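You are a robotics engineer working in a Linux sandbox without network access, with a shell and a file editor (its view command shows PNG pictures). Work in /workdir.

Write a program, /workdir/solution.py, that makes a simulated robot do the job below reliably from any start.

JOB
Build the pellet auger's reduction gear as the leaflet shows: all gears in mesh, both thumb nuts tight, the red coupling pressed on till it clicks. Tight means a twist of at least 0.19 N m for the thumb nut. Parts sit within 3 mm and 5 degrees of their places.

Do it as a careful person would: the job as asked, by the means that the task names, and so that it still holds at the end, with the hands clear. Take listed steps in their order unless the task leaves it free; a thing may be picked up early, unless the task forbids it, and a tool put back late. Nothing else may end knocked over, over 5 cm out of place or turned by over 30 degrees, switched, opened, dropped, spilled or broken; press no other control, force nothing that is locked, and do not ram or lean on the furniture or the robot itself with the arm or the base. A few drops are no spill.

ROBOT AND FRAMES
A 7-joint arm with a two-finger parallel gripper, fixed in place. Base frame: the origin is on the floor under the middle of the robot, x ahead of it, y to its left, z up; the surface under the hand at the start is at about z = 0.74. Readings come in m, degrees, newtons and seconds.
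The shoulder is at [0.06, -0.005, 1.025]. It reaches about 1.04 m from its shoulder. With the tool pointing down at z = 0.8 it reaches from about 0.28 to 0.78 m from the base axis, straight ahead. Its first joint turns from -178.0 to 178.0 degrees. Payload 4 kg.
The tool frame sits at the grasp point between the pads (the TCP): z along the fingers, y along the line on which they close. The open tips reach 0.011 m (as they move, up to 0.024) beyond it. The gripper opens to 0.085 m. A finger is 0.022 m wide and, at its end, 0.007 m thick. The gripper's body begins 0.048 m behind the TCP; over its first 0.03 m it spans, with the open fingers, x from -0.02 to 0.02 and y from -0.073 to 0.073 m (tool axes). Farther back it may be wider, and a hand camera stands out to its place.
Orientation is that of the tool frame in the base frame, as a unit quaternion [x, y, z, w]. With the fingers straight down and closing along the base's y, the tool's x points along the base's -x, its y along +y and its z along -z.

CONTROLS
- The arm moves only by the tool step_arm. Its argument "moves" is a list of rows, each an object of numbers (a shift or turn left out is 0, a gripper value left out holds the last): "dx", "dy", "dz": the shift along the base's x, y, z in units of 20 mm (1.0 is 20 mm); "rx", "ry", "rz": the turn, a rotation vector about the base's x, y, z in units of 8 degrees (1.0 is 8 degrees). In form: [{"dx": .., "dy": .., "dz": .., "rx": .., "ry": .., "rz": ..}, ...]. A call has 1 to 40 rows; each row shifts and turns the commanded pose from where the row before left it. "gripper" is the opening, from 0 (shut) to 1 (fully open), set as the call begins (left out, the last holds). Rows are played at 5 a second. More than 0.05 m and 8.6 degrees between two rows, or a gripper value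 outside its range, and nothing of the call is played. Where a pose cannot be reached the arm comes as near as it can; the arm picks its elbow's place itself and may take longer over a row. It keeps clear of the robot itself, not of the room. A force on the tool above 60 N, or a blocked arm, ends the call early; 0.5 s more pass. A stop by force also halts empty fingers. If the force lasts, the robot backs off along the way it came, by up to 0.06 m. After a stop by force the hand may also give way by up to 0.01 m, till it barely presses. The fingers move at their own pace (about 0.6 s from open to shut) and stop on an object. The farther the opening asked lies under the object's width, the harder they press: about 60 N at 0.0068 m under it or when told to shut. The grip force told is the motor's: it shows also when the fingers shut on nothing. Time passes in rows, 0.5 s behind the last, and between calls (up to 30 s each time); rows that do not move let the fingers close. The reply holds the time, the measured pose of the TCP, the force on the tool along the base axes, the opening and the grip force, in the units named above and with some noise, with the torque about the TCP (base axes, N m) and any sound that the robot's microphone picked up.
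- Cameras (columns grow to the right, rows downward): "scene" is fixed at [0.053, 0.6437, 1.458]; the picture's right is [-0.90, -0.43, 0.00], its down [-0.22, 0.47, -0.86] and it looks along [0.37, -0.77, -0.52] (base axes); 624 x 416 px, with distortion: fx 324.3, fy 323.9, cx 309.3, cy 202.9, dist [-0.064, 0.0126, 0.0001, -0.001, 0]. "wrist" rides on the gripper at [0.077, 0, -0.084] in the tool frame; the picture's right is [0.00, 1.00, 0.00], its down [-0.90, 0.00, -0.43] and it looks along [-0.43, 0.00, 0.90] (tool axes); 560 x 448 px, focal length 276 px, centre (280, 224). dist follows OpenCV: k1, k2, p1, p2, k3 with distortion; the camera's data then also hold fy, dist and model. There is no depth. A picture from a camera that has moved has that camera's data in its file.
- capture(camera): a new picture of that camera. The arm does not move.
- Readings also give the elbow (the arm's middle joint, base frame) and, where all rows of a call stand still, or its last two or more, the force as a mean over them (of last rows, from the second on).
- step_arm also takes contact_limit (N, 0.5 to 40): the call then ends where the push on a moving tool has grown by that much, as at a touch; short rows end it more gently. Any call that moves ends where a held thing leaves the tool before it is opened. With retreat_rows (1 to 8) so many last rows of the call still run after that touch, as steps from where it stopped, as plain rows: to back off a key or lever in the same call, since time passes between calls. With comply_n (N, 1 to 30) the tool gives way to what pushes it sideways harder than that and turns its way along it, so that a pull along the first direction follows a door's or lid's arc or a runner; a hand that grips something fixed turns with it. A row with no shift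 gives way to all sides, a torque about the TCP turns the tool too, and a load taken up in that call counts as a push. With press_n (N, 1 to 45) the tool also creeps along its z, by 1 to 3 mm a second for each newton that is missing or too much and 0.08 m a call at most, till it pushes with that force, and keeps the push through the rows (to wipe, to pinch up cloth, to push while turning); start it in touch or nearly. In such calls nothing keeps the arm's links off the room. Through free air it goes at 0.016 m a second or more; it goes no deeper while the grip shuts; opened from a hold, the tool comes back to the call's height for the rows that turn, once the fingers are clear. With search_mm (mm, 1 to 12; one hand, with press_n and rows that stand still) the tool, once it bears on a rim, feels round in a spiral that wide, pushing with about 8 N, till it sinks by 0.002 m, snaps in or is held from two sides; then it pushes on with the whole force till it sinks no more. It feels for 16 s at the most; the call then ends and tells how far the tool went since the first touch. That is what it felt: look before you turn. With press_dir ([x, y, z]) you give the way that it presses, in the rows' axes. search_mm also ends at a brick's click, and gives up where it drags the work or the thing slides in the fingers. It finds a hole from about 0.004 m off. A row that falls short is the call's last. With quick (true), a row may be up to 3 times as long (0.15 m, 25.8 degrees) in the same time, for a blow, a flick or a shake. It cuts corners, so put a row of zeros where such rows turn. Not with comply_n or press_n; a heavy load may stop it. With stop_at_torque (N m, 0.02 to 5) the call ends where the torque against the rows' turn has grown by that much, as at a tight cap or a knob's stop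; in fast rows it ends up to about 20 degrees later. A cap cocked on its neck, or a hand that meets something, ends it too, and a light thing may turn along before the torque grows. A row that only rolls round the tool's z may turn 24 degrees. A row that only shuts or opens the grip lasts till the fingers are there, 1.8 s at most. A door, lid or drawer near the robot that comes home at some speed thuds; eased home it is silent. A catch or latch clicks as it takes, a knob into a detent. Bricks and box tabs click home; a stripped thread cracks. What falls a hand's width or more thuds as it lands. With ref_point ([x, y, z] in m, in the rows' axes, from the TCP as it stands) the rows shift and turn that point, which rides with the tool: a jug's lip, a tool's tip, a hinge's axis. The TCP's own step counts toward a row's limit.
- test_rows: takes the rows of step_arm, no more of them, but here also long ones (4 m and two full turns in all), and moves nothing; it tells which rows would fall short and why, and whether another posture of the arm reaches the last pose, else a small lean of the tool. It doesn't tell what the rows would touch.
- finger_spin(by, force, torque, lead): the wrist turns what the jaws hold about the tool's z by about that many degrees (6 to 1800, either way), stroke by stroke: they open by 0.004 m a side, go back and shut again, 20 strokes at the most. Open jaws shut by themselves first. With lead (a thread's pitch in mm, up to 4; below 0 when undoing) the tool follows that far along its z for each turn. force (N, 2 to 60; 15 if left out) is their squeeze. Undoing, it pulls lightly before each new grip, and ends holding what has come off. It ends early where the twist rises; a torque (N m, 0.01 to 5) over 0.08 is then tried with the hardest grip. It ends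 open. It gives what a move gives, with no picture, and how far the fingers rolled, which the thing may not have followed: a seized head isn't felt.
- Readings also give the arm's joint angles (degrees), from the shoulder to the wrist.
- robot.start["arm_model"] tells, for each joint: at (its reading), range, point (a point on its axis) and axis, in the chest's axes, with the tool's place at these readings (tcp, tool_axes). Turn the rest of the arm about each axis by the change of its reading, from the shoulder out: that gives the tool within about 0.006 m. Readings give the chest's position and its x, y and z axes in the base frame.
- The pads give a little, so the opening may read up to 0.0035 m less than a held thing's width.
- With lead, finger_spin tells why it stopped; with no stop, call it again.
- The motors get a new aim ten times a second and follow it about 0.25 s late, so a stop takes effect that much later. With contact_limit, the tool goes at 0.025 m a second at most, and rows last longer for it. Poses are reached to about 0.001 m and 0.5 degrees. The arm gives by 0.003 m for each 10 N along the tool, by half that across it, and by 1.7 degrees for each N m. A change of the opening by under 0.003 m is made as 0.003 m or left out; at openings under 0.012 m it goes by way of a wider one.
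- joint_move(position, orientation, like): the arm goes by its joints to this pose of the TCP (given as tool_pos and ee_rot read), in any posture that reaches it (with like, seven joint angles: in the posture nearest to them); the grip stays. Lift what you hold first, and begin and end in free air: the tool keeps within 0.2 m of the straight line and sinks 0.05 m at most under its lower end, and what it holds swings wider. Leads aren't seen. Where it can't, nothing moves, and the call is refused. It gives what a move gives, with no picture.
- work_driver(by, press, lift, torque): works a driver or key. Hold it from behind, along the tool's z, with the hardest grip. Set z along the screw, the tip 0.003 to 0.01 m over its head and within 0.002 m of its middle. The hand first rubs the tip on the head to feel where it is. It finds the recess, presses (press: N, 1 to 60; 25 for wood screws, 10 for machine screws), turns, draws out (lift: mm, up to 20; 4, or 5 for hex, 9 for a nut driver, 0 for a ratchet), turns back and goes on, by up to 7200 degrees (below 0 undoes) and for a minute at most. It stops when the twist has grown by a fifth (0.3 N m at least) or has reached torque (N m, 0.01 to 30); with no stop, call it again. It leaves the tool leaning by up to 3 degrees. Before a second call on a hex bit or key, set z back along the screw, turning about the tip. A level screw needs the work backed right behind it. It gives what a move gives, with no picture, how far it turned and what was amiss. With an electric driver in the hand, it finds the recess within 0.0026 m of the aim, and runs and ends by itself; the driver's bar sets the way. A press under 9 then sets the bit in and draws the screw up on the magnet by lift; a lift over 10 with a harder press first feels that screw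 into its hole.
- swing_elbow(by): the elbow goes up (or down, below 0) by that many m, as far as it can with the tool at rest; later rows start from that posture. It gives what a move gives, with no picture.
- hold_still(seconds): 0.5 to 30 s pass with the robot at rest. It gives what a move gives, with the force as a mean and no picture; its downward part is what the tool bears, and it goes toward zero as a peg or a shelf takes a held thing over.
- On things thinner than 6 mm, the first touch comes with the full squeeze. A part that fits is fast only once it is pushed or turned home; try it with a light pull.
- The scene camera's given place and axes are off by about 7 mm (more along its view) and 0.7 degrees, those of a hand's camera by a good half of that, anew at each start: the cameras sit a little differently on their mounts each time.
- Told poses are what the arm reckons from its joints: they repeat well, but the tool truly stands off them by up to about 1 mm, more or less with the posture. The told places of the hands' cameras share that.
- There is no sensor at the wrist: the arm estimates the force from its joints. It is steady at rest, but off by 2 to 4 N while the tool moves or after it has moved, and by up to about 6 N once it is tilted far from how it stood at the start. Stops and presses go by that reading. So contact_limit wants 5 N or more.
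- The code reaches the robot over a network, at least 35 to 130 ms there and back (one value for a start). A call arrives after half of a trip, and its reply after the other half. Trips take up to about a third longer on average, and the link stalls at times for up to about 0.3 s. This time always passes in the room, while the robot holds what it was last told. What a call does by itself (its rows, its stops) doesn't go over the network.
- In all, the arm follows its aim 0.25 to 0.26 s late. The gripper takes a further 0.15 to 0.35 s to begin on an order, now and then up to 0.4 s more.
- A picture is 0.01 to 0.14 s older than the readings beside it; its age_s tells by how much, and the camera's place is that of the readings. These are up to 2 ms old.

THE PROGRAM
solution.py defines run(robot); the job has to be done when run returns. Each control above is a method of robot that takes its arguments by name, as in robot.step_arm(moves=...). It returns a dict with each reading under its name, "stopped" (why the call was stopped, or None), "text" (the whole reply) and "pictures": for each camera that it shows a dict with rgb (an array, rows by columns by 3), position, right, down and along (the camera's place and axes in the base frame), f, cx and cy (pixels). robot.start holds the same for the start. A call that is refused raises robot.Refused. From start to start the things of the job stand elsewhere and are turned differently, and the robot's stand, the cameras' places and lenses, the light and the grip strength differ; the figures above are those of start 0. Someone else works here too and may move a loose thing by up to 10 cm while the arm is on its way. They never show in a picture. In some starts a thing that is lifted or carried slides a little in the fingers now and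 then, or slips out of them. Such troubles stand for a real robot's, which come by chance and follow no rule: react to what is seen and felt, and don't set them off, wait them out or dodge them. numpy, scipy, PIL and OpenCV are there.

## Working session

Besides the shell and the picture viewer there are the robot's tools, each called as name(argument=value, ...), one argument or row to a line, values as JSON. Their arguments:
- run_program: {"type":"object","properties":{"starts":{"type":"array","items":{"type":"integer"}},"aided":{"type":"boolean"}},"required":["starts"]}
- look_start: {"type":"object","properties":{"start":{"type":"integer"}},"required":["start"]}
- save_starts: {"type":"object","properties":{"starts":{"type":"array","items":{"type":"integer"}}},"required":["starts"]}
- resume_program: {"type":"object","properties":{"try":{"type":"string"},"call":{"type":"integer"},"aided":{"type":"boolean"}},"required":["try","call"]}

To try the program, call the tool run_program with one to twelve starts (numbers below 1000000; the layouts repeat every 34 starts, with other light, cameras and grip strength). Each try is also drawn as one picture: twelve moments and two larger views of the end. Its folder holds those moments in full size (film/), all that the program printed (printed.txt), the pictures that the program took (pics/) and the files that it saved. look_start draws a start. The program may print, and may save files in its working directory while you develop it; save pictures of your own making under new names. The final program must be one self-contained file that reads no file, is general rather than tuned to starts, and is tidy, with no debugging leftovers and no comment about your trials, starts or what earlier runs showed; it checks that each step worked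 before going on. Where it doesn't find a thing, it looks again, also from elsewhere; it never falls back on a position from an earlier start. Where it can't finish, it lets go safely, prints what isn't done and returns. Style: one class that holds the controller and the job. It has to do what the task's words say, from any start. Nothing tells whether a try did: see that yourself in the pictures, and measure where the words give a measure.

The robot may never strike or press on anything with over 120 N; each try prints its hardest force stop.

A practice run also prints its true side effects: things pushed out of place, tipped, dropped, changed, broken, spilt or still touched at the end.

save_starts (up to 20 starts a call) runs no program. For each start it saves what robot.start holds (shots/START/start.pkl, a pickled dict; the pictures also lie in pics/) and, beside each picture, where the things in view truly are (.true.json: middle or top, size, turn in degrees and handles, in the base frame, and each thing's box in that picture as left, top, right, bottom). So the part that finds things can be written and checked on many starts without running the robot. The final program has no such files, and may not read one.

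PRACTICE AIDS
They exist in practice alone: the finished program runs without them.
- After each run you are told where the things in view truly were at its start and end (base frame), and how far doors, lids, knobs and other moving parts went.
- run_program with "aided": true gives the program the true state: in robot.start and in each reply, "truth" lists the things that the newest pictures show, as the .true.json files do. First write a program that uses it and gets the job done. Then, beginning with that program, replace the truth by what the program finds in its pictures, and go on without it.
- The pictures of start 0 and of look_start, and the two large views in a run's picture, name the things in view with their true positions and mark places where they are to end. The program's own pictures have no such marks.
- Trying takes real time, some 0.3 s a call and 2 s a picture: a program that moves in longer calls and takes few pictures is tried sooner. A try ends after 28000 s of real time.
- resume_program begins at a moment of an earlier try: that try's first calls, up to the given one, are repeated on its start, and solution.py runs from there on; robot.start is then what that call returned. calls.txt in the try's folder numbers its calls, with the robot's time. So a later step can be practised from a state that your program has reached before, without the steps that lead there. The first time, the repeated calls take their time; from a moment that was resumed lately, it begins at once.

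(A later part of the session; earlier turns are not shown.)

```bash
cd /workdir && cat src/job.py
```

```text
# ------------------------------------------------------------------------------------------------
# The job
# ------------------------------------------------------------------------------------------------

def step(kind, x, seat, mouth, skew, fall, shaft=0, teeth=0, tight=False):
    """A step of the leaflet; lengths are in mm, in the frame of the base.

    The part goes in at x. Its underside meets its hole or shaft at the height mouth and ends at
    seat; at the height teeth, a gear's teeth meet its neighbour's. It may be held up to skew
    degrees off its axis and let go up to fall above its seat. shaft is the width of what stands
    out of it then; tight tells that it has to be pressed on.
    """
    return Record(kind=kind, x=x, seat=seat, mouth=mouth, skew=skew, fall=fall, shaft=shaft,
                  teeth=teeth, tight=tight)


STEPS = [
    step('pin', -19.2, 6, 16, 70, 1),
    step('pin', 19.2, 6, 16, 70, 1),
    step('bearing', -57.5, 11, 16, 0, 2.5, tight=True),
    step('bearing', 57.5, 11, 16, 0, 2.5, tight=True),
    step('short spacer', 19.2, 16, 63, 70, 38, shaft=8),
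    step('wheel', -57.5, 10.5, 19, 70, 1),
    step('double gear', -19.2, 16, 63, 30, 1, shaft=8, teeth=29),
    step('short spacer', -19.2, 43, 63, 70, 12, shaft=8),
    step('double gear', 19.2, 29, 63, 30, 1, shaft=8, teeth=41),
    step('long spacer', -111, 16, 79, 70, 45, shaft=8),
    step('long spacer', 111, 16, 79, 70, 45, shaft=8),
    step('pinion', 57.5, 11.5, 19, 70, 1, teeth=22.5),
    step('plate', 0, 57, 79, 20, 1),
    step('bearing', -57.5, 62, 87, 0, 6, shaft=9.7, tight=True),
    step('bearing', 57.5, 62, 81.5, 0, 6, shaft=9.7, tight=True),
    step('nut', -111, 67, 79, 0, 1),
    step('nut', 111, 67, 79, 0, 1),
    step('coupling', -57.5, 72.5, 87, 0, 1, tight=True),
]
ATTEMPTS = 10
LONGEST_JOB = 7000
NUT_TORQUE = 0.26
HARDEST_PUSH = 52
FULL_OPENING = 0.085
CAMERA = np.array([0.077, 0, -0.085])
WORK_MIDDLE, WORK_HALF = (0.4, 0.15), 0.85
# The rings of a survey: the camera's distance, height and tilt, and its azimuths about the base.
RINGS = ((0.34, 1.04, 8, range(-60, 61, 24)), (0.46, 1.06, 20, range(60, -61, -24)),
         (0.60, 1.06, 20, range(-60, 61, 20)), (0.72, 1.13, 30, range(55, -56, -22)))


class Setback(Exception):
    """An attempt has gone wrong; the message says what was seen or felt."""


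class GearJob:
    """The controller of the arm, what is known of the table, and the job."""

    def __init__(self, robot):
        self.robot = robot
        self.mount = np.zeros(6)
        self.tone = self.base = self.leaflet = self.floor_plan = None
        self.fixtures, self.loose, self.phantoms = [], [], []
        self.done = 0
        self.held = None
        self.clicked = False
        self.note(robot.start)
        self.aim = self.tool

    # The arm ------------------------------------------------------------------------------------

    def note(self, reply):
        self.tool = pose(reply['tool_pos'], Rotation.from_quat(reply['ee_rot']).as_matrix())
        self.time, self.opening, self.joints = reply['time'], reply['gripper_width'], reply['joint angles']
        self.force = np.array(reply.get('mean force', reply['ft_force']))
        self.stopped = reply['stopped'] or ''
        self.clicked |= any(sound in reply['text'] for sound in ('click', 'snap'))

    def call(self, name, **arguments):
        """Runs a control, and checks that a held part is still held as it was."""
        try:
            self.note(getattr(self.robot, name)(**arguments))
        except self.robot.Refused as refusal:
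            raise Setback(f'{name} was refused: {refusal}') from refusal
        self.aim = self.tool
        if self.held and ('left the tool' in self.stopped or self.opening < self.held.width - 0.004):
            raise Setback(f'the {self.held.kind} slipped from the fingers')

    def follow(self, poses, stride=0.04, still=0, **options):
        """Moves the tool in straight lines through poses; a stop ends it."""
        rows, last = [], self.aim
        for goal in poses:
            shift = goal.p - last.p
            spin = Rotation.from_matrix(goal.R @ last.R.T).as_rotvec(degrees=True)
            count = int(max(np.linalg.norm(shift) / stride, np.linalg.norm(spin) / 8.4)) + 1
            values = (np.r_[shift / 0.02, spin / 8] / count).tolist()
            rows += [dict(zip(('dx', 'dy', 'dz', 'rx', 'ry', 'rz'), values))] * count
            last = goal
        rows += [{'dz': 0}] * still
        for first in range(0, len(rows), 40):
            self.call('step_arm', moves=rows[first:first + 40], **options)
            if self.stopped:
                return
        if self.is_at(last, 0.0012, 1):
            self.aim = pose(0.7 * last.p + 0.3 * self.tool.p, self.tool.R)

    def is_at(self, goal, shift, degrees):
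        return (np.linalg.norm(goal.p - self.tool.p) < shift
                and np.degrees(Rotation.from_matrix(goal.R @ self.tool.R.T).magnitude()) < degrees)

    def grip(self, opening):
        self.follow([], still=1, gripper=min(1, opening / FULL_OPENING))

    def rise(self, by, **options):
        self.follow([raised(self.aim, by)], **{'stride': 0.015, **options})

    def touch(self, goal, stride=0.0025, limit=6):
        """Moves gently toward a goal; tells whether something was touched."""
        self.follow([goal], stride, contact_limit=limit)
        return bool(self.stopped)

    def travel(self, goal, opening=None, exact=True):
        """Goes to a pose over everything that is known; if not exact, as near above it as is clear."""
        options = {} if opening is None else {'gripper': min(1, opening / FULL_OPENING)}
        points = hand_points(round(max(self.opening, opening or 0) / MM))
        if self.held:
            points = np.vstack([points, spread(self.held, skin(self.held.kind)[::7])])
        ground = self.ground(0.016)
        if not exact:
            goal = raised(goal, max(0, clash(ground, spread(goal, points)) + 0.012))
        poses = route(self.aim, self.joints[4] + self.joints[6], goal, points, ground)
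        self.follow(poses, 0.033 if self.held else 0.045, still=2, **options)
        for _ in range(2):
            if exact and not self.stopped and self.is_at(goal, 0.03, 15) and not self.is_at(goal, 0.002, 1.5):
                self.follow([goal], 0.015, still=2)
        if self.stopped:
            raise Setback(f'the arm was stopped on its way: {self.stopped}')
        if exact and not self.is_at(goal, 0.004, 3):
            raise Setback('the arm fell short of a pose')

    def unwind(self, azimuth):
        """Brings the arm, high over the table, into its plain posture."""
        self.rise(max(0, 1.0 - self.tool.p[2]), stride=0.04)
        self.call('joint_move', position=(SHOULDER + turn('z', azimuth) @ [0.45, 0, 0]).tolist(),
                  orientation=Rotation.from_matrix(pointing(azimuth, 0)).as_quat().tolist(),
                  like=[-azimuth, 15, 0, 95, 0, 70, 0])

    def push(self, lowest, most, sway=0):
        """Presses straight down till the force is most or the tool is at the height lowest.

        The arm gives way sideways under the load; each short stroke takes that back. With sway,
        the strokes work to and fro by so much, to free what jams. Gives the height reached.
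        """
        line, rest, sent, level = self.tool.p, self.force, np.zeros(3), self.tool.p[2]
        for count in range(40):
            load = self.force - rest
            if load[2] > most or level < lowest:
                break
            side = line - self.tool.p + 0.00015 * np.sign(load) * np.maximum(abs(load) - 2, 0)
            stroke = np.r_[np.clip(0.8 * side[:2], -0.002, 0.002),
                           -np.clip(0.0003 * (most + 1 - load[2]), 0.0005, 0.0012 if sway else 0.0025)]
            stroke += turn('z', 120 * count)[0] * sway
            sent += stroke
            self.call('step_arm', moves=[dict(zip(('dx', 'dy', 'dz'), (stroke / 0.02).tolist())), {'dz': 0}])
            level = min(level, self.tool.p[2])
            if self.stopped:
                return level
        self.aim = pose(line + sent, self.tool.R)
        self.follow([pose([*line[:2], level + 0.0005], self.tool.R)], 0.004, still=1)
        return level

    # What is known ------------------------------------------------------------------------------

    def slot(self, task, z=None):
        """A step's part on the base: in its seat, or at height z above it."""
        return thing(task.kind, local(self.base, task.x, 0, task.seat if z is None else z), self.base.R)

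    def assembly(self):
        return [self.base] + [self.slot(task) for task in STEPS[:self.done]] if self.base else []

    def known(self, but=None):
        return self.assembly() + self.fixtures + [part for part in self.loose if part is not but]

    def ground(self, margin, but=None):
        if self.floor_plan is None:
            self.floor_plan = patch(WORK_MIDDLE, WORK_HALF, 0.002, self.leaflet)
        return relief(self.floor_plan, self.known(but), margin)

    def missing(self):
        kinds = [task.kind for task in STEPS[self.done:]]
        for part in self.loose:
            kinds.remove(part.kind)
        return kinds

    def forget(self, parts):
        self.loose = [part for part in self.loose if not any(part is other for other in parts)]

    # Looking ------------------------------------------------------------------------------------

    def look(self):
        picture = self.robot.capture(camera='wrist')['pictures']['wrist']
        return make_view(picture, self.tool, self.opening, self.mount)

    def look_from(self, tools):
        """Views from poses of the tool, with the hand open."""
        views = []
        for tool in tools:
            self.travel(tool, FULL_OPENING, exact=False)
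            views.append(self.look())
        if self.tone is None:
            self.tone = np.median([np.median(tones(view.rgb[:250:4, ::4]), (0, 1)) for view in views], 0)
        for view in views:
            read_view(view, self.tone)
        return views

    def look_round(self, rings, azimuth):
        return self.look_from(
            pose(SHOULDER * [1, 1, 0] + turn('z', azimuth + a) @ ([out, 0, z] - pointing(0, tilt) @ CAMERA),
                 pointing(azimuth + a, tilt)) for out, z, tilt, azimuths in rings for a in azimuths)

    def look_at(self, point, away=0.115, sides=((0, -0.06), (0, 0.06))):
        """Views of a point from some way off, shifted out and sideways."""
        out, azimuth = bearing_of(point)
        axes = pointing(azimuth, np.clip((out - 0.55) * 110, 0, 35))
        centre = point - axes[:, 2] * away + turn('z', azimuth) @ [max(-0.02, 0.24 - out), 0, 0]
        tools = [pose(centre + turn('z', azimuth) @ [ahead, side, 0], axes) for ahead, side in sides]
        if np.linalg.norm(tools[0].p - self.tool.p) > np.linalg.norm(tools[-1].p - self.tool.p):
            tools.reverse()
        return self.look_from(tools)

    def explain(self, views):
        for view in views:
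            paint(view, sheet_of(self.leaflet) + self.known())

    def find_base(self, views, area):
        """Finds the base afresh, with whatever is already built on it."""
        for view in views:
            paint(view, sheet_of(self.leaflet))
        for base in find_slabs('base', views, area):
            near = nearest_views(views, base.p, 8)
            if near and refine(base, near, FLAT, reaches=(12, 8, 6, 4, 3, 2, 1.5, 1)).match > 0.2:
                if face_label(base, near):
                    self.base = base
                    return True
        return False

    def check_base(self, views, others=()):
        """Corrects the base's place by new views; False if it isn't where it was."""
        base = thing('base', self.base.p, self.base.R)
        refine(base, views, FLAT * [0.3, 0.3, 1, 1, 1, 0.3], self.assembly()[1:] + list(others),
               reaches=(6, 4, 3, 2, 1.5, 1))
        if base.match > 0.3:
            self.base = base
        return base.match > 0.3

    def find_plate(self, views, area):
        self.explain(views)
        for rough in find_slabs('plate', views, area, floors=(TABLE, TABLE + height('board'))):
            plate = fit_plate(rough, nearest_views(views, rough.p, 5), self.known())
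            if plate.match > 0.3:
                self.loose.append(plate)

    def find_missing(self, views, area, hints=(), least=SURE):
        if 'plate' in self.missing():
            self.find_plate(views, area)
        self.explain(views)
        wanted = [kind for kind in self.missing() if kind != 'plate']
        self.loose += find_parts(wanted, views, area, self.known(), hints, least)

    def survey(self, shift=0):
        """Looks over the whole table and finds everything on it anew."""
        whole = patch(WORK_MIDDLE, WORK_HALF, 0.005, self.leaflet)
        first, views = self.base is None, []
        if first:
            views = self.look_round([(0.55, 1.1, 15, (-10, 20, 50))], shift)
            if not self.find_base(views, whole):
                raise Setback('the base is not in sight')
        views += self.look_round(RINGS, bearing_of(self.base.p)[1] + shift)
        self.leaflet, self.floor_plan = find_leaflet(views, whole) or self.leaflet, None
        whole = patch(WORK_MIDDLE, WORK_HALF, 0.005, self.leaflet)
        if first:
            self.calibrate(views)
        elif not self.check_base(nearest_views(views, self.base.p, 6)):
            self.find_base(views, whole)
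        hints, self.fixtures, self.loose = [part for part in self.loose if part.kind != 'plate'], [], []
        self.explain(views)
        for board in find_slabs('board', views, whole, 2):
            refine(board, nearest_views(views, board.p, 8), FLAT, reaches=(8, 6, 4, 3, 2, 1.5, 1))
            self.fixtures += [board] + find_fixtures(board, views)
        for holder in self.fixtures:
            if holder.kind == 'pin holder' and 'pin' in self.missing():
                self.loose += find_pin(holder, views)
        area = patch(WORK_MIDDLE, WORK_HALF, 0.003, self.leaflet)
        area.free &= hull(area, self.known(), self.leaflet, 0.3 if shift else 0.13)
        for place in self.phantoms:
            row, column = cell(area, place)
            area.free[row - 4:row + 5, column - 4:column + 5] = False
        self.find_missing(views, area, hints, LIKELY)

    def calibrate(self, views):
        """Finds how the camera sits on the hand, from views of the base from all sides."""
        out, azimuth = bearing_of(self.base.p)
        over = SHOULDER * [1, 1, 0] + turn('z', azimuth) @ [min(out - 0.04, 0.62), 0, 0.905]
        views += self.look_from(pose(over, pointing(azimuth + roll, tilt))
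                                for roll, tilt in ((100, 0), (50, 20), (-50, -15), (-100, 0)))
        refine(self.base, nearest_views(views, self.base.p, 10), FLAT,
               reaches=(12, 8, 6, 4, 3, 2, 1.5, 1, 1), mount=self.mount)
        for view in views:
< truncated lines 308-379 >
...(plan.tool, UP * 0.024)[2])
        self.travel(raised(plan.tool, hover), plan.held.width + ROOM)
        others = [other for other in self.known(but=part) if np.linalg.norm(other.p - part.p) < 0.2]
        seen = refine(thing(part.kind, part.p, part.R), [self.look()], [0.001, 0.001] + [1e-4] * 4, others,
                      reaches=(3, 2, 1.5, 1))
        shift = middle(seen) - middle(part)
        self.forget([part])
        if seen.match < 0.2 or np.linalg.norm(shift) > 0.004:
            raise Setback(f'the {part.kind} is no longer where it was')
        grasp = pose(plan.tool.p + shift, plan.tool.R)
        self.follow([raised(grasp, hover - 0.004)])
        if self.touch(grasp, 0.005, 8) and self.tool.p[2] > grasp.p[2] + 0.0015:
            raise Setback(f'the hand met something on its way to the {part.kind}')
        self.follow([grasp], still=1)
        short = (grasp.p - self.tool.p) @ grasp.R * [1, 0, 1]
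        self.grip(0)
        if abs(self.opening - plan.held.width) > 0.003:
            self.phantoms.append(middle(part))
            raise Setback(f'the fingers did not close on the {part.kind}')
        self.held = Record(**{**vars(plan.held), 'p': plan.held.p + short})
        self.held.imprint = imprint(self.held, self.look(), self.tool)
        self.rise(0.02, stride=0.005)
        self.rise(0.025, still=1)
        self.held = fit_held(self.held, self.look(), self.tool)

    def let_go(self):
        """Opens the fingers where they are and takes them straight up."""
        width, self.held = self.opening, None
        self.grip(width + 0.008)

    def set_down(self, goal):
        """Sets the held part down by touch; gives it as it should then lie."""
        self.travel(raised(tool_for(goal, self.held), 0.025))
        self.held = fit_held(self.held, self.look(), self.tool)
        tool = tool_for(goal, self.held)
        self.follow([raised(tool, 0.008)], 0.01)
        self.touch(raised(tool, -0.008), 0.002, 5)
        part = carried(self.tool, self.held)
        self.let_go()
        self.rise(0.02, stride=0.006)
        self.loose.append(part)
        return part

    def set_aside(self, part, avoid=()):
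        """Moves a part to a free spot, as nearly upright as one carry can make it."""
        ground = relief(self.floor_plan, self.known(but=part) + list(avoid), 0.004)
        goals = rest_goals(part, ground, hull(ground, self.known(but=part)[:1] + self.fixtures, self.leaflet, 0))
        plan = self.plan(part, goals, 180, 0.003)
        if plan:
            self.pick(part, plan)
            return self.set_down(plan.goal)
        return None

    def clear(self, parts):
        """Moves parts out of the way; tells whether there were any."""
        for part in parts:
            part = self.inspect(part) if any(part is other for other in self.loose) else None
            if part:
                self.set_aside(part, avoid=[part])
        return bool(parts)

    def uncover(self, plate):
        """Moves the plate off what it may hide, and looks there."""
        self.clear([part for part in self.loose if lies_on(part, plate)])
        self.clear([part for part in self.loose if part.kind == 'plate'])
        self.search_near(plate.p)

    def fetch(self, task):
        """Takes a part for a step, with a grip by which it can be fitted; gives the plan."""
        part = self.choose(task.kind)
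        for _ in range(5):
            slabs = [self.base] + [part] * (task.kind == 'plate')
            if self.clear([other for other in self.loose if other is not part
                           and any(lies_on(other, slab) for slab in slabs)]):
                part = self.choose(task.kind)
                continue
            turns = range(0, 360, 180 if task.kind == 'plate' else 15)
            goals = [Record(p=self.slot(task).p, R=self.base.R @ turn('z', spin), spin=spin, cost=0)
                     for spin in turns]
            plan = self.plan(part, goals, task.skew, task.fall * MM)
            if plan:
                self.pick(part, plan)
                return plan
            moved = self.set_aside(part)
            if not moved:
                self.clear(sorted((other for other in self.loose if other is not part),
                                  key=lambda other: np.linalg.norm(middle(other) - middle(part)))[:1])
            part = (moved and self.inspect(moved)) or self.choose(task.kind)
        raise Setback(f'the {task.kind} cannot be gripped in a way that fits')

    # Fitting ------------------------------------------------------------------------------------

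    def over_slot(self, task, plan, z):
        """The tool's pose with the held part's underside at height z over a step's place."""
        return tool_for(pose(self.slot(task, z).p, self.base.R @ turn('z', plan.goal.spin)), self.held)

    def level(self):
        """The height (mm) of the held part's underside in the base's frame."""
        return (spread(self.tool, self.held.p)[2] - self.base.p[2]) / MM

    def drift(self, task):
        """How far the held part is to the side of a step's place."""
        return (spread(self.tool, self.held.p) - self.slot(task).p) * [1, 1, 0]

    def line_up(self, task, plan):
        """Brings the held part just over its place, correcting both by what the camera sees.

        The plate would hide the base, so it is first held to one side.
        """
        wide = task.kind == 'plate'
        top = max(task.mouth + 8 * wide, task.teeth + 2)
        over = self.over_slot(task, plan, top + 22)
        self.travel(min((pose(over.p + self.base.R[:, 1] * side * wide, over.R) for side in (-0.07, 0.07)),
                        key=strain))
        for z, hidden_by_it in ((top + 7, False), (top + 3, wide)):
            view = self.look()
            self.held = fit_held(self.held, view, self.tool)
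            if not hidden_by_it and not self.check_base([view], [carried(self.tool, self.held)]):
                raise Setback('the base is no longer where it was')
            self.follow([self.over_slot(task, plan, z)], 0.012, still=2)

    def feel(self, **options):
        """Presses the held part down lightly, and lets the arm feel for the way in."""
        self.call('step_arm', moves=[{'dz': 0}] * 8, press_n=9, press_dir=[0, 0, -1], **options)

    def next_tooth(self, degrees):
        """Lifts the held gear off its neighbour's teeth, and turns it about its own axis."""
        lifted = raised(self.aim, 0.0035)
        part = carried(lifted, self.held)
        self.follow([lifted, tool_for(pose(part.p, turn('z', degrees) @ part.R), self.held)])

    def remedies(self, task, z):
        """What to try, in turn, for a part that has stopped at the height z."""
        spiral = partial(self.feel, search_mm=2 if task.seat < 12 and task.tight else 4)
        give_way = partial(self.feel, comply_n=2)
        turns = [partial(self.next_tooth, degrees) for degrees in (11, -22, 16.5, -11, 22)]
        if task.teeth and -2.2 < z - task.teeth < 4:
            return turns + [spiral]
        if z > task.mouth - 4 and task.kind != 'plate':
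            return [spiral] + turns[:2] * (task.kind == 'pinion')
        return [give_way, spiral, give_way]

    def lower(self, task, plan):
        """Lowers the held part into its place; tells whether it is far enough in to go on."""
        floor, stuck, remedies = task.seat + plan.lift / MM, np.inf, []
        enough = task.mouth - 1.5 if task.tight or task.kind == 'nut' else floor + 2.5
        while True:
            self.touch(raised(self.aim, -max(self.level() - floor + 1.5, 10 * (self.force[2] > 4)) * MM))
            if np.linalg.norm(self.drift(task)) > 0.006:
                return False
            if self.level() < enough:
                return True
            if self.level() < stuck - 2:
                stuck, remedies = self.level(), self.remedies(task, self.level())
            if not remedies:
                return stuck < (task.teeth or task.mouth) - 4
            remedies.pop(0)()

    def insert(self, task):
        """Fetches a step's part and puts it in as far as the fingers can follow; gives its height."""
        plan = self.fetch(task)
        for _ in range(3):
            self.line_up(task, plan)
            if self.lower(task, plan):
                break
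            self.rise((max(task.mouth, task.teeth) + 12 - self.level()) * MM, stride=0.005)
        else:
            raise Setback(f'the {task.kind} does not go in')
        if task.tight and task.seat > 12:
            self.push(self.over_slot(task, plan, task.seat + plan.lift / MM + 1).p[2], 25)
        self.base = thing('base', self.base.p + self.drift(task), self.base.R)
        z = self.level()
        self.let_go()
        return z

    def hover(self, task, z, opening):
        """Brings the finger tips, pointing down, to the height z over a step's place."""
        goals = [pose(self.slot(task, z).p + UP * finger_reach(opening), self.base.R @ pointing(spin, 0))
                 for spin in (0, 180)]
        goal = min(goals, key=strain)
        if angle(self.tool.R[:, 2], -UP) < 2 and np.linalg.norm((goal.p - self.tool.p)[:2]) < 0.005:
            goal.R = pointing(heading(self.tool.R[:, 0]), 0)
            self.rise(max(0, goal.p[2] - self.aim.p[2]), stride=0.01)
            self.grip(opening)
            self.follow([goal], 0.01, still=1)
        else:
            self.rise(0.02, stride=0.01)
            self.travel(raised(goal, 0.02))
            self.grip(opening)
            self.follow([goal], 0.01, still=1)

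    def press_home(self, task, z, sway):
        """Presses a part, now at the height z, down with the finger tips; gives its height after."""
        opening = task.shaft * MM + 0.003 if task.shaft else 0
        self.hover(task, z + height(task.kind) / MM + 6, opening)
        home = self.slot(task).p[2] + height(task.kind) + finger_reach(opening)
        self.touch(pose([*self.aim.p[:2], home - 0.004], self.aim.R))
        return task.seat + (self.push(home - 0.004, HARDEST_PUSH if task.tight else 20, sway) - home) / MM

    def tighten(self, task, z):
        """Spins the nut that stands at the height z on its stud down till it is tight."""
        self.hover(task, z + 9, 0.034)
        for _ in range(6):
            self.call('finger_spin', by=1800, force=15, torque=NUT_TORQUE, lead=1.25)
            if 'twist' in self.stopped:
                return
        raise Setback('the nut does not come tight')

    def seen_height(self, task):
        """The height at which the camera finds a step's part over its place, or None."""
        top = self.slot(task).p[2] + height(task.kind) + finger_reach(self.opening)
        self.travel(pose([*self.aim.p[:2], max(self.aim.p[2], top + 0.025)], self.aim.R), exact=False)
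        self.grip(max(0.05, self.opening))
        views = [read_view(self.look(), self.tone)]
        for again in (False, True):
            if again:
                views = self.look_at(middle(self.slot(task)), 0.12)
            self.check_base(views, [self.slot(task)])
            self.explain(views)
            part = find_on_axis(self.slot(task), task.mouth + 2 - task.seat, views, self.assembly())
            z = (part.p - self.base.p)[2] / MM
            if part.quality > (0.6 if again else 0.9) and (again or z < task.seat + 1.8):
                return z
        return None

    def bring_home(self, task, z):
        """Takes a part that stands at the height z over its place home; tells whether it sits.

        What has to be pressed on is measured by touch, the rest by the camera.
        """
        if task.kind == 'nut':
            self.tighten(task, z)
        for sway in (0, 0.0015, 0.0025):
            if task.tight or (sway and task.kind != 'nut'):
                z = self.press_home(task, z, sway)
            if not task.tight:
                z = self.seen_height(task)
            if z is None or z < task.seat - 2.3:
                return False
            if z < task.seat + (1.2 if task.tight else 1.8) and (self.clicked or task.kind != 'coupling'):
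                break
        return z < task.seat + 2.2

    def attempt(self, task, again):
        """One attempt at a step. After a setback, the part may lie in its place or near the hand."""
        if again:
            place, empty = self.tool.p + self.tool.R[:, 2] * 0.02, self.free_hand()
            if empty and self.fixtures and np.linalg.norm((place - self.slot(task).p)[:2]) < 0.12:
                z = self.seen_height(task)
                if z is not None and self.bring_home(task, z):
                    self.forget([part for part in self.loose if np.linalg.norm(part.p - self.slot(task).p) < 0.03])
                    return
            if abs(self.joints[2]) > 60 or abs(self.joints[4]) > 120:
                self.unwind(bearing_of(place)[1])
            if self.fixtures:
                self.search_near(place)
        if not self.fixtures:
            self.unwind(0)
            self.survey(-15 * again)
        self.clicked = False
        if not self.bring_home(task, self.insert(task)):
            raise Setback(f'the {task.kind} does not sit in its place')

    def free_hand(self):
        """Takes the hand up, or sets a part that it still holds down; tells whether it was empty."""
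        held, self.held = self.held, None
        if held:
            self.follow([], still=3)
        if not held or self.opening < 0.004:
            self.grip(self.opening + 0.008)
            self.rise(0.04)
            return True
        self.held = Record(**{**vars(held), 'width': self.opening})
        self.rise(0.03, stride=0.006)
        part, ground = carried(self.tool, held), self.ground(0.004)
        goals = rest_goals(part, ground, hull(ground, [self.base] + self.fixtures, self.leaflet, 0))
        self.set_down(min(goals, key=lambda goal: goal.cost + strain(tool_for(goal, held))))
        return False

    def run(self):
        setbacks = 0
        while self.done < len(STEPS) and setbacks < ATTEMPTS and self.time < LONGEST_JOB:
            try:
                self.attempt(STEPS[self.done], setbacks)
                self.done, setbacks = self.done + 1, 0
            except Setback as setback:
                print(f'Step {self.done + 1}: {setback}.')
                setbacks += 1
        self.finish()

    def finish(self):
        """Leaves the hand empty and clear of the work, and says how far the job has come."""
        for _ in range(3):
            try:
                self.free_hand()
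                azimuth = bearing_of(self.tool.p)[1]
                self.travel(pose(SHOULDER + turn('z', azimuth) @ [0.45, 0, 0], pointing(azimuth, 0)), exact=False)
                break
            except Setback as setback:
                print(f'While clearing the hand: {setback}.')
        left = [task.kind for task in STEPS[self.done:]]
        print(f'Not fitted: {", ".join(left)}.' if left else 'The reduction gear is built.')


def run(robot):
    GearJob(robot).run()
```

```bash
cd /workdir && sed -n 300,385p src/job.py
```

```text
        """Finds how the camera sits on the hand, from views of the base from all sides."""
        out, azimuth = bearing_of(self.base.p)
        over = SHOULDER * [1, 1, 0] + turn('z', azimuth) @ [min(out - 0.04, 0.62), 0, 0.905]
        views += self.look_from(pose(over, pointing(azimuth + roll, tilt))
                                for roll, tilt in ((100, 0), (50, 20), (-50, -15), (-100, 0)))
        refine(self.base, nearest_views(views, self.base.p, 10), FLAT,
               reaches=(12, 8, 6, 4, 3, 2, 1.5, 1, 1), mount=self.mount)
        for view in views:
            place_view(view, self.mount)

    def inspect(self, part):
        """Looks closely at a part and its neighbours; gives the part as it lies now, or None."""
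        centre = middle(part)
        if part.kind == 'plate':
            views = self.look_at(centre, 0.17, ((0, -0.1), (0.05, 0), (0, 0.1)))
            near = [other for other in self.loose if np.linalg.norm(middle(other) - centre) < 0.15]
        else:
            views = self.look_at(centre)
            near = [other for other in self.loose if np.linalg.norm(middle(other) - centre) < 0.06
                    and other.kind != 'plate']
        self.forget(near)
        for holder in self.fixtures:
            if holder.kind == 'pin holder' and any(
                    other.kind == 'pin' and np.linalg.norm(other.p - holder.p) < 0.006 for other in near):
                self.loose += find_pin(holder, views)
        self.find_missing(views, patch(centre, 0.2 if part.kind == 'plate' else 0.13, 0.002, self.leaflet),
                          [other for other in near if other.kind != 'plate'])
        again = [other for other in self.loose if other.kind == part.kind
                 and np.linalg.norm(middle(other) - centre) < 0.03]
        if not again:
            self.phantoms.append(centre)
        return min(again, key=lambda other: np.linalg.norm(middle(other) - centre), default=None)

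    def search_near(self, point):
        """Looks from higher up at everything round a point."""
        point = np.r_[point[:2], TABLE + 0.02]
        views = self.look_at(point, 0.2, ((-0.05, -0.12), (0.06, -0.04), (-0.05, 0.04), (0.06, 0.12)))
        area = patch(point, 0.26, 0.003, self.leaflet)
        if np.linalg.norm(self.base.p - point) < 0.2 and not self.check_base(views):
            self.find_base(views, area)
        self.find_missing(views, area, least=LIKELY)

    def search(self, kind):
        """Surveys the table from other places till a part shows; it may be under the plate."""
        for shift in (10, -8, 4):
            self.survey(shift)
            if any(part.kind == kind for part in self.loose):
                return
            self.phantoms = []
            for plate in [part for part in self.loose if part.kind == 'plate']:
                self.uncover(plate)
                if any(part.kind == kind for part in self.loose):
                    return
        raise Setback(f'no {kind} is in sight')

    def choose(self, kind):
        """A part of a kind, looked at closely; one that lies on the base or the plate comes first."""
        for _ in range(6):
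            if not any(part.kind == kind for part in self.loose):
                self.search(kind)
            slabs = [self.base] + [part for part in self.loose if part.kind == 'plate']
            part = min((part for part in self.loose if part.kind == kind), key=lambda part: (
                not any(lies_on(part, slab) for slab in slabs), np.linalg.norm(part.p - self.base.p)))
            seen = self.inspect(part)
            if seen:
                return seen
            if kind in self.missing():
                self.search_near(part.p)
        raise Setback(f'no {kind} is where it seemed to be')

    # Picking up and setting down ----------------------------------------------------------------

    def plan(self, part, goals, skew, fall):
        others = self.ground(0.002, but=part), self.ground(0.006, but=part)
        return plan_carry(part, goals, (self.ground(0.002), others[1]), others, skew, fall)

    def pick(self, part, plan):
        """Takes a part with the planned grip, after a last look from just above it."""
        top = spread(part, skin(part.kind))[:, 2].max()
        hover = max(0.03, top + 0.012 - spread(plan.tool, UP * 0.024)[2])
        self.travel(raised(plan.tool, hover), plan.held.width + ROOM)
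        others = [other for other in self.known(but=part) if np.linalg.norm(other.p - part.p) < 0.2]
        seen = refine(thing(part.kind, part.p, part.R), [self.look()], [0.001, 0.001] + [1e-4] * 4, others,
                      reaches=(3, 2, 1.5, 1))
        shift = middle(seen) - middle(part)
        self.forget([part])
```

```bash
cd /workdir && cat src/plan.py src/trace.py
```

```text
# ------------------------------------------------------------------------------------------------
# Planning: where to grip a part, how to bring it to its goal, and the way there
# ------------------------------------------------------------------------------------------------

SHOULDER = np.array([0.06, -0.005, 1.025])
UPPER_ARM, FOREARM, HAND = 0.4208, 0.3143, 0.3095
DOWN = np.diag([1.0, -1.0, -1.0])
# The stretches by which each part can be gripped: from z, to z and width (mm).
GRIPS = {
    'bearing': [(0, 8, 25.6)], 'pin': [(0, 57, 8)], 'short spacer': [(0, 13, 14.8)],
    'long spacer': [(0, 41, 17.6)], 'wheel': [(44, 76, 9.7), (19.5, 44, 13.5), (9, 19.5, 58)],
    'double gear': [(14.5, 25.5, 58), (0, 14.5, 25.6)], 'pinion': [(45, 69.5, 9.7), (31, 45, 25.6)],
    'nut': [(7, 17, 25.4)], 'coupling': [(0, 24, 24.8)], 'plate': [(0, 10, 46)],
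}
# The tilts at which a part may be set down. Under 40 degrees it rights itself, a bearing always.
RESTS = {
    'bearing': (0, 15, 30, 45, 60), 'pin': (90,), 'short spacer': (0, 15, 90), 'long spacer': (0, 90),
    'wheel': (0, 50), 'double gear': (0, 15, 45, 80, 180), 'pinion': (0, 90),
    'nut': (0, 15, 55, 80, 180), 'coupling': (0, 15, 30, 90, 180), 'plate': (0,),
}
SKEWS = sorted(range(-180, 180, 10), key=abs)
ROOM = 0.010


def pose(place, axes):
    return Record(p=np.array(place, float), R=axes)


def raised(tool, by):
    return pose(tool.p + UP * by, tool.R)


def tool_for(goal, held):
    """The tool's pose that brings a part, held so in the tool's frame, to a goal."""
    axes = goal.R @ held.R.T
    return pose(goal.p - axes @ held.p, axes)


def carried(tool, held):
    return thing(held.kind, spread(tool, held.p), tool.R @ held.R)


def pointing(azimuth, tilt):
    """The tool's axes with its camera toward an azimuth, and the fingers tilted that way."""
    return turn('z', azimuth) @ turn('y', -tilt) @ DOWN


def bearing_of(point):
    """How far out a point lies from the arm's first axis, and at which azimuth."""
    away = point - SHOULDER
    return np.hypot(*away[:2]), heading(away)


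def posture(tool):
    """The elbow's bend and the wrist's three angles, with the elbow right above the arm."""
    wrist = tool.p - tool.R[:, 2] * HAND - SHOULDER
    reach = np.linalg.norm(wrist)
    bend, dip = np.degrees(np.arccos(np.clip([
        (reach ** 2 - UPPER_ARM ** 2 - FOREARM ** 2) / (2 * UPPER_ARM * FOREARM),
        (reach ** 2 - UPPER_ARM ** 2 + FOREARM ** 2) / (2 * FOREARM * reach)], -1, 1)))
    axes = (turn('z', heading(wrist)) @ turn('y', angle(wrist, UP) + dip)).T @ tool.R
    swivel = (heading(axes[:, 2]) + 90) % 180 - 90
    axes = turn('z', -swivel) @ axes
    pitch = heading(axes[[2, 0], 2])
    return bend, -swivel, pitch, -heading(turn('y', -pitch) @ -axes[:, 0])


def strain(tool):
    """How awkward a pose is for the arm; infinite if it is out of reach."""
    bend, swivel, pitch, roll = np.abs(posture(tool))
    if not 16 < bend < 143 or pitch > 110 or roll > 150 or angle(tool.R[:, 2], -UP) > 76:
        return np.inf
    return (max(0, 35 - bend) / 25 + max(0, bend - 135) / 16 + max(0, pitch - 95) / 20
            + (roll / 150) ** 2 / 2 + swivel / 90 * max(0.2, 2 - pitch / 20) + angle(tool.R[:, 2], -UP) / 80)


@lru_cache(None)
def hand_points(opening):
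    """Points on the hand at an opening (mm); all but the fingers get a margin."""
    boxes = hand_boxes(opening * MM)
    return np.vstack([box_skin(box[:3], box[3:], 0.007) for box in boxes[:-3]]
                     + [box_skin(box[:3] - 0.005, box[3:] + 0.005, 0.012) for box in boxes[-3:]])


def hand_clash(ground, tool, width):
    """How far the hand would have to rise to open and shut round a part of that width."""
    opening = width + ROOM
    sunk = pose(spread(tool, UP * max(0, finger_reach(width) - finger_reach(opening))), tool.R)
    return clash(ground, spread(sunk, hand_points(round(opening / MM)))) + 0.001


def hold_cost(held, low, high):
    """How poor a hold on the stretch from low to high is; infinite if it is none."""
    reach = finger_reach(held.width)
    if held.kind == 'plate':
        overlap = high - (reach - held.p[2]) / held.R[2, 2] / MM if abs(held.R[2, 2]) > 0.9 else 0
        return abs(held.p[0]) / 0.04 + 2 * (1 - overlap / high) if overlap > 4 else np.inf
    x, _, z = (spread(held, np.linspace(low, high, 30)[:, None] * UP * MM) - UP * reach).T / MM
    overlap = (np.clip(-z / 3, 0, 1) * np.clip((11 - abs(x)) / 2, 0, 1) * (z > -36)).mean() * (high - low)
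    x, y, z = spread(held, skin(held.kind)[::3]).T
    pinched = (abs(x) < 0.0125) & (z < reach + 0.001) & (abs(y) > held.width / 2 + 0.001)
    if overlap < 2.5 or pinched.any() or z.min() < -0.03:
        return np.inf
    return 2 * max(0, 1 - overlap / min(high - low - 2, 20))


def grasps(part, skew, grounds):
    """The ways to grip a part with the fingers skew degrees off its axis: cost, tool and hold."""
    close, wide = grounds
    frame = part.R if part.kind == 'plate' else axes_along(part.R[:, 2])
    turns = product((0, 180), (0, -8, 8, -16, 16)) if part.kind == 'plate' else product(range(0, 360, 15), [0])
    for around, roll in turns:
        seat = frame @ turn('z', around)
        axes = seat @ turn('x', roll) @ pointing(0, skew)
        effort = strain(pose(middle(part) - axes[:, 2] * 0.022, axes)) + abs(roll) / 12
        if effort == np.inf or abs(axes[2, 1]) > 0.45:
            continue
        for rank, (low, high, width) in enumerate(GRIPS[part.kind]):
            tips = [(8 * np.sin(np.radians(skew)), z) for z in np.arange(low + 1, high + 4, 2 + (high - low) // 12)]
            for x, z in tips if part.kind != 'plate' else product((0, -12, 12, -25, 25), (2, 4)):
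                tool = pose(part.p + seat @ [x, 0, z] * MM - axes[:, 2] * finger_reach(width * MM), axes)
                lift = max(0, hand_clash(close, tool, width * MM))
                if lift > 0.012:
                    continue
                tool = raised(tool, lift)
                held = Record(kind=part.kind, p=(part.p - tool.p) @ axes * [1, 0, 1], R=pointing(0, skew).T,
                              width=width * MM)
                cost = effort + 0.3 * rank + hold_cost(held, low, high)
                if cost < np.inf:
                    lever = np.hypot(*(bulk(part) - spread(tool, UP * 0.015))[:2])
                    yield cost + 5 * lever + 0.6 * (hand_clash(wide, tool, held.width) > 0.001), tool, held


def plan_carry(part, goals, pick_grounds, put_grounds, most_skew, fall):
    """The best grip on a part and the goal to bring it to with that grip, or None.

    Goals are poses of the part, with a cost. It may be let go up to fall above its goal.
    """
    ways = [part]
    if part.kind in REVERSIBLE:
        ways.append(thing(part.kind, local(part, 0, 0, height(part.kind) / MM), part.R @ DOWN))
    best = Record(cost=np.inf)
    for skew in [skew for skew in SKEWS if abs(skew) <= most_skew]:
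        base_cost, releases, options = abs(skew) / 40, {}, None
        if base_cost >= best.cost:
            break
        for cost, tool, held in sorted((g for way in ways for g in grasps(way, skew, pick_grounds)), key=FIRST):
            if options is None:
                options = sorted(((goal.cost + strain(tool_for(goal, held)), goal) for goal in goals), key=FIRST)
            if not options or base_cost + cost + options[0][0] >= best.cost:
                break
            key = (*np.round(held.p / MM), held.width)
            if key not in releases:
                releases[key] = best_release(held, options, put_grounds, fall)
            extra, goal, lift = releases[key]
            if base_cost + cost + extra < best.cost:
                best = Record(cost=base_cost + cost + extra, tool=tool, held=held, goal=goal, lift=lift)
    return best if best.cost < np.inf else None


def best_release(held, options, grounds, fall):
    """The cost, the goal and the height over it at which the hand has room to let a part go."""
    best = (np.inf, None, 0)
    for cost, goal in options:
        if cost >= best[0]:
            break
        tool = tool_for(goal, held)
        lift = max(0, hand_clash(grounds[0], tool, held.width) - 0.001)
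        if lift <= fall:
            tight = hand_clash(grounds[1], raised(tool, lift), held.width) > 0.003
            best = min(best, (cost + lift / fall + 0.4 * tight, goal, lift), key=FIRST)
    return best


def rest_goals(part, ground, inside):
    """Poses in which a part could be set down on a free spot, inside a region."""
    step = cv2.morphologyEx(ground.floor, cv2.MORPH_GRADIENT, np.ones((3, 3))) > 0.002
    free = inside & ~step & (ground.top < ground.floor + 0.002)
    room = cv2.distanceTransform(free.astype('u1'), cv2.DIST_L2, 5) * ground.step
    places = ground.corner + np.indices(room.shape).T * ground.step
    out = np.linalg.norm(places - SHOULDER[:2], axis=2)
    worth = np.minimum(room, 0.07) - 0.04 * np.linalg.norm(places - part.p[:2], axis=2)
    worth[room < half_size(part.kind)[1] + 0.008] = -9
    tilt_now, goals = angle(part.R[:, 2], UP), []
    for middle_out in (0.38, 0.48, 0.58, 0.68) * (8 if part.kind == 'plate' else 1):
        _, best, _, (u, v) = cv2.minMaxLoc(worth, 1 * (abs(out - middle_out) < 0.05).astype('u1'))
        if best == -9:
            continue
        cv2.circle(worth, (u, v), 10, -9, -1)
        reach_cost = 2 * abs(out[v, u] - 0.5) + 20 * max(0, out[v, u] - 0.66)
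        for around, tilt in product(range(0, 360, 15), {s * t for t in RESTS[part.kind] for s in (-1, 1)}):
            goal = thing(part.kind, [0, 0, 0], turn('z', around) @ turn('y', tilt))
            goal.p += np.r_[places[v, u], 0] - bulk(goal)
            points = spread(goal, skin(part.kind)[::7])
            lift = ground.floor[v, u] - points[:, 2].min()
            if inside[cell(ground, points)].all() and clash(ground, points) < lift + 0.001:
                stays_tilted = abs(tilt) > 40 and part.kind != 'bearing'
                outward = goal.R[:2, 2] @ unit(places[v, u] - SHOULDER[:2])
                goal.p[2] += lift
                goal.cost = (abs(tilt) / 30 - 20 * best + reach_cost
                             + stays_tilted * (2 + outward + 2 * (abs(tilt) > tilt_now - 20)))
                goals.append(goal)
    return goals


def arc_form(tool, twist):
    """A pose as distance, azimuth, height, lean (two angles) and the roll nearest to twist."""
    out, azimuth = bearing_of(tool.p)
    axes = turn('z', -azimuth) @ tool.R
    lean = Rotation.align_vectors(axes[:, 2], -UP)[0]
    roll = (heading(lean.inv().apply(axes[:, 0])) - twist + 180) % 360 - 180 + twist
    return np.array([out, azimuth, tool.p[2], *lean.as_rotvec(degrees=True)[:2], roll])


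def route(start, twist, goal, points, ground):
    """Poses from start to goal: up, round the arm's first axis clear of the ground, and down.

    twist is how far the wrist is wound at the start; points are what moves with the tool.
    """
    _, swivel, _, roll = posture(goal)
    a, b = arc_form(start, twist), arc_form(goal, swivel + roll)
    sweep = np.radians(abs(b[1] - a[1])) * 0.6
    count = int(max(np.linalg.norm(goal.p - start.p) / 0.03, sweep / 0.03,
                    (abs(b[1] + b[5] - a[1] - a[5]) + np.linalg.norm((b - a)[3:5])) / 7.5)) + 1
    poses = []
    for share in np.linspace(0, 1, count + 1):
        out, azimuth, z, lean_x, lean_y, roll = a + (b - a) * share
        out = min(out, max(0.6, a[0] - sweep * share, b[0] - sweep * (1 - share)))
        axes = Rotation.from_rotvec([lean_x, lean_y, 0], degrees=True).as_matrix() @ pointing(roll, 0)
        poses.append(pose(SHOULDER * [1, 1, 0] + turn('z', azimuth) @ [out, 0, z], turn('z', azimuth) @ axes))
    levels = [tool.p[2] + max(0, clash(ground, spread(tool, points)) + 0.012) for tool in poses]
    levels = ndimage.maximum_filter1d(levels, 3)
    levels = np.minimum(np.maximum.accumulate(levels), np.maximum.accumulate(levels[::-1])[::-1])
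    return [raised(tool, level - tool.p[2]) for tool, level in zip(poses, levels)] + [goal]


# ---- DEV TRACE (not part of the final program) ----
import pickle as _pk, time as _tm, traceback as _tb, resource as _rs
_T = open('trace.txt', 'w'); _V = open('views.pkl', 'wb'); _S = Record(t=0, n=0, depth=0, calls=0, job=None, truth=None)
np.set_printoptions(precision=4, suppress=True, linewidth=200)
def _f(x):
    if isinstance(x, Record):
        if hasattr(x, 'seat'): return f'<{x.kind} {x.x} {x.seat}>'
        if hasattr(x, 'rgb'): return f'v{x.n}'
        if hasattr(x, 'tool'): return f'<plan c{x.cost:.2f} skew{angle(x.held.R[:,2],-UP):.0f} tilt{angle(x.tool.R[:,2],-UP):.0f} held{np.round(x.held.p*1e3,1)} w{x.held.width*1e3:.0f} lift{x.lift*1e3:.1f} q{np.round(posture(x.tool))} goal{x.goal.p} gt{angle(x.goal.R[:,2],UP):.0f} q{np.round(posture(tool_for(x.goal,x.held)))}>'
        if hasattr(x, 'width'): return f'<held {x.kind} {np.round(x.p*1e3,1)} a{heading(-x.R[[2,0],2]):.1f} m{getattr(x,"match",0):.2f}>'
        if hasattr(x, 'kind'): return f'<{x.kind} {x.p} t{angle(x.R[:,2],UP):.0f}' + (f' y{heading(x.R[:,0]):.1f}' if x.kind in SLABS else '') + ''.join(f' {k[0]}{getattr(x,k):.2f}' for k in ('match', 'quality') if hasattr(x, k)) + '>'
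        if hasattr(x, 'p'): return f'<{x.p} y{heading(x.R[:,0]):.0f} t{angle(x.R[:,2],-UP):.0f}>'
        return '<rec>'
    if isinstance(x, (list, tuple)): return '[' + ','.join(map(_f, x[:24])) + ']'
    if isinstance(x, (float, np.floating)): return f'{x:.4g}'
    return str(x)[:200]
def _w(s): _T.write(f'{_S.t:6.1f} ' + ' ' * _S.depth + s + '\n'); _T.flush()
def _state(j): return dict(base=j.base, loose=list(j.loose), fixtures=j.fixtures, leaflet=j.leaflet, done=j.done, held=j.held, mount=j.mount.copy(), tone=j.tone)
def _wrap(name, owner, show=(), quiet=False):
    f = getattr(owner, name) if owner else globals()[name]
    def g(*a, **k):
        c = _tm.process_time(); args = ' '.join(_f(a[i]) for i in show if i < len(a))
        if not quiet: _w(f'{name} {args}'); _S.depth += 1
        try: r = f(*a, **k)
        except Setback as e:
            if not getattr(e, 'seen', 0): _w(f'!! {e}'); e.seen = 1
            raise
        finally: _S.depth -= not quiet
        c = _tm.process_time() - c
        if quiet or r is not None: _w(f'{name}{" "+args if quiet else ""} -> {_f(r)}' + (f' cpu{c:.1f}' if c > 1 else '') + (f' {_f(_S.job.base)}' if 'base' in name else ''))
        if name in ('survey', 'search_near'): _w(f'loose {_f(_S.job.loose)} missing {_S.job.missing()} mount {_S.job.mount} cpu{c:.1f}')
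        return r
    setattr(owner, name, g) if owner else globals().__setitem__(name, g)
for _n, _s in dict(survey=(1,), inspect=(1,), search_near=(1,), search=(1,), pick=(1,), set_down=(1,), set_aside=(1,), line_up=(), lower=(), press_home=(2, 3), tighten=(2,), seen_height=(), attempt=(1, 2), next_tooth=(1,), free_hand=(), bring_home=(2,), push=(1, 2), unwind=(), uncover=()).items(): _wrap(_n, GearJob, _s)
for _n, _s in dict(plan=(), check_base=(1,), find_base=()).items(): _wrap(_n, GearJob, _s, True)
for _n, _s in dict(find_parts=(0,), fit_held=(1,), find_on_axis=(2,), find_pin=(), fit_plate=()).items(): _wrap(_n, None, _s, True)
_look = GearJob.look
def _look2(j):
    v = _look(j); v.n = _S.n; _S.n += 1
    _pk.dump(dict(n=v.n, t=_S.t, picture=_S.pic, tool=j.tool, opening=j.opening, state=_state(j), truth=_S.truth), _V); _V.flush()
    _w(f'look v{v.n}'); return v
GearJob.look = _look2
_follow = GearJob.follow
def _follow2(j, poses, *a, **k):
    _S.goal = poses[-1] if len(poses) else None
    try: return _follow(j, poses, *a, **k)
    finally: _S.goal = None
GearJob.follow = _follow2; _S.goal = None
class _Proxy:
    def __init__(s, r): s.r = r; s.start = r.start; s.Refused = r.Refused
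    def __getattr__(s, name):
        def g(**k):
            r = getattr(s.r, name)(**k); _S.calls += 1; _S.truth = r.get('truth', _S.truth)
            if name == 'capture': _S.pic = r['pictures']['wrist']; return r
            if r['time'] > DEV_CAP: raise RuntimeError('dev cap')
            _S.t = r['time']; p = np.array(r['tool_pos'])
            ex = [l for l in r['text'].split('\n') if not l.startswith(('time', 'tool_pos', 'ee_rot', 'ft_force', 'torque', 'gripper_w', 'finger_f', 'joint ang', 'elbow', 'chest', 'joints allow', 'taken', 'mean force'))]
            o = {a: (len(b) if a == 'moves' else round(b, 2) if isinstance(b, float) else b) for a, b in k.items() if a not in ('position', 'orientation', 'like', 'press_dir')}
            e = ''
            if _S.goal: e = f' e{np.round((p-_S.goal.p)*1e3,1)} {np.degrees(Rotation.from_matrix(Rotation.from_quat(r["ee_rot"]).as_matrix()@_S.goal.R.T).magnitude()):.1f}'
            h = _S.job and _S.job.held and _S.job.base
            if h: e += ' L%.1f' % ((p + Rotation.from_quat(r['ee_rot']).as_matrix() @ _S.job.held.p - _S.job.base.p)[2] * 1e3)
            _w(f'.{_S.calls} {name[:5]} {str(o)[1:-1].replace(chr(39),"")} p{p}{e} F{np.round(r.get("mean force", r["ft_force"]),1)} w{r["gripper_width"]} q{np.round(r["joint angles"]).astype(int)} {" | ".join(ex)[:230]}')
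            return r
        return g
DEV_CAP = 2300
import fcntl as _fc, ctypes as _ct
def _gate(name):
    f = getattr(GearJob, name)
    def g(*a, **k):
        h = open('/tmp/gear_lock%d' % (os.getpid() % 1 + _lockno()), 'w'); _fc.flock(h, _fc.LOCK_EX)
        try: return f(*a, **k)
        finally: _ct.CDLL('libc.so.6').malloc_trim(0); h.close()
    setattr(GearJob, name, g)
def _lockno():
    me = os.path.basename(os.getcwd()); return sorted(d for d in os.listdir('..') if d[:4] == me[:4]).index(me) % 5
_gate('survey')
START = int(os.getcwd().split('start')[-1]) if 'start' in os.getcwd() else -1
def run(robot):
    _S.job = j = GearJob(_Proxy(robot)); t = _tm.time()
    try:
        if START in DEV_HOOKS: DEV_HOOKS[START](j)
        elif DEV_STEPS < 0: j.unwind(0); j.survey(); j.look()
        else:
            if DEV_STEPS:
                attempt = j.attempt
                def limited(task, again):
                    if j.done >= DEV_STEPS: raise RuntimeError('dev end')
                    attempt(task, again)
                j.attempt = limited
            j.run()
    except Exception as e: _w(_tb.format_exc()); print(e if 'dev ' in str(e) else _tb.format_exc()[-400:])
    print('sim %.0f real %.0f cpu %.0f MB %.0f' % (_S.t, _tm.time() - t, _tm.process_time(), _rs.getrusage(0).ru_maxrss / 1e3))
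DEV_HOOKS = {}
```

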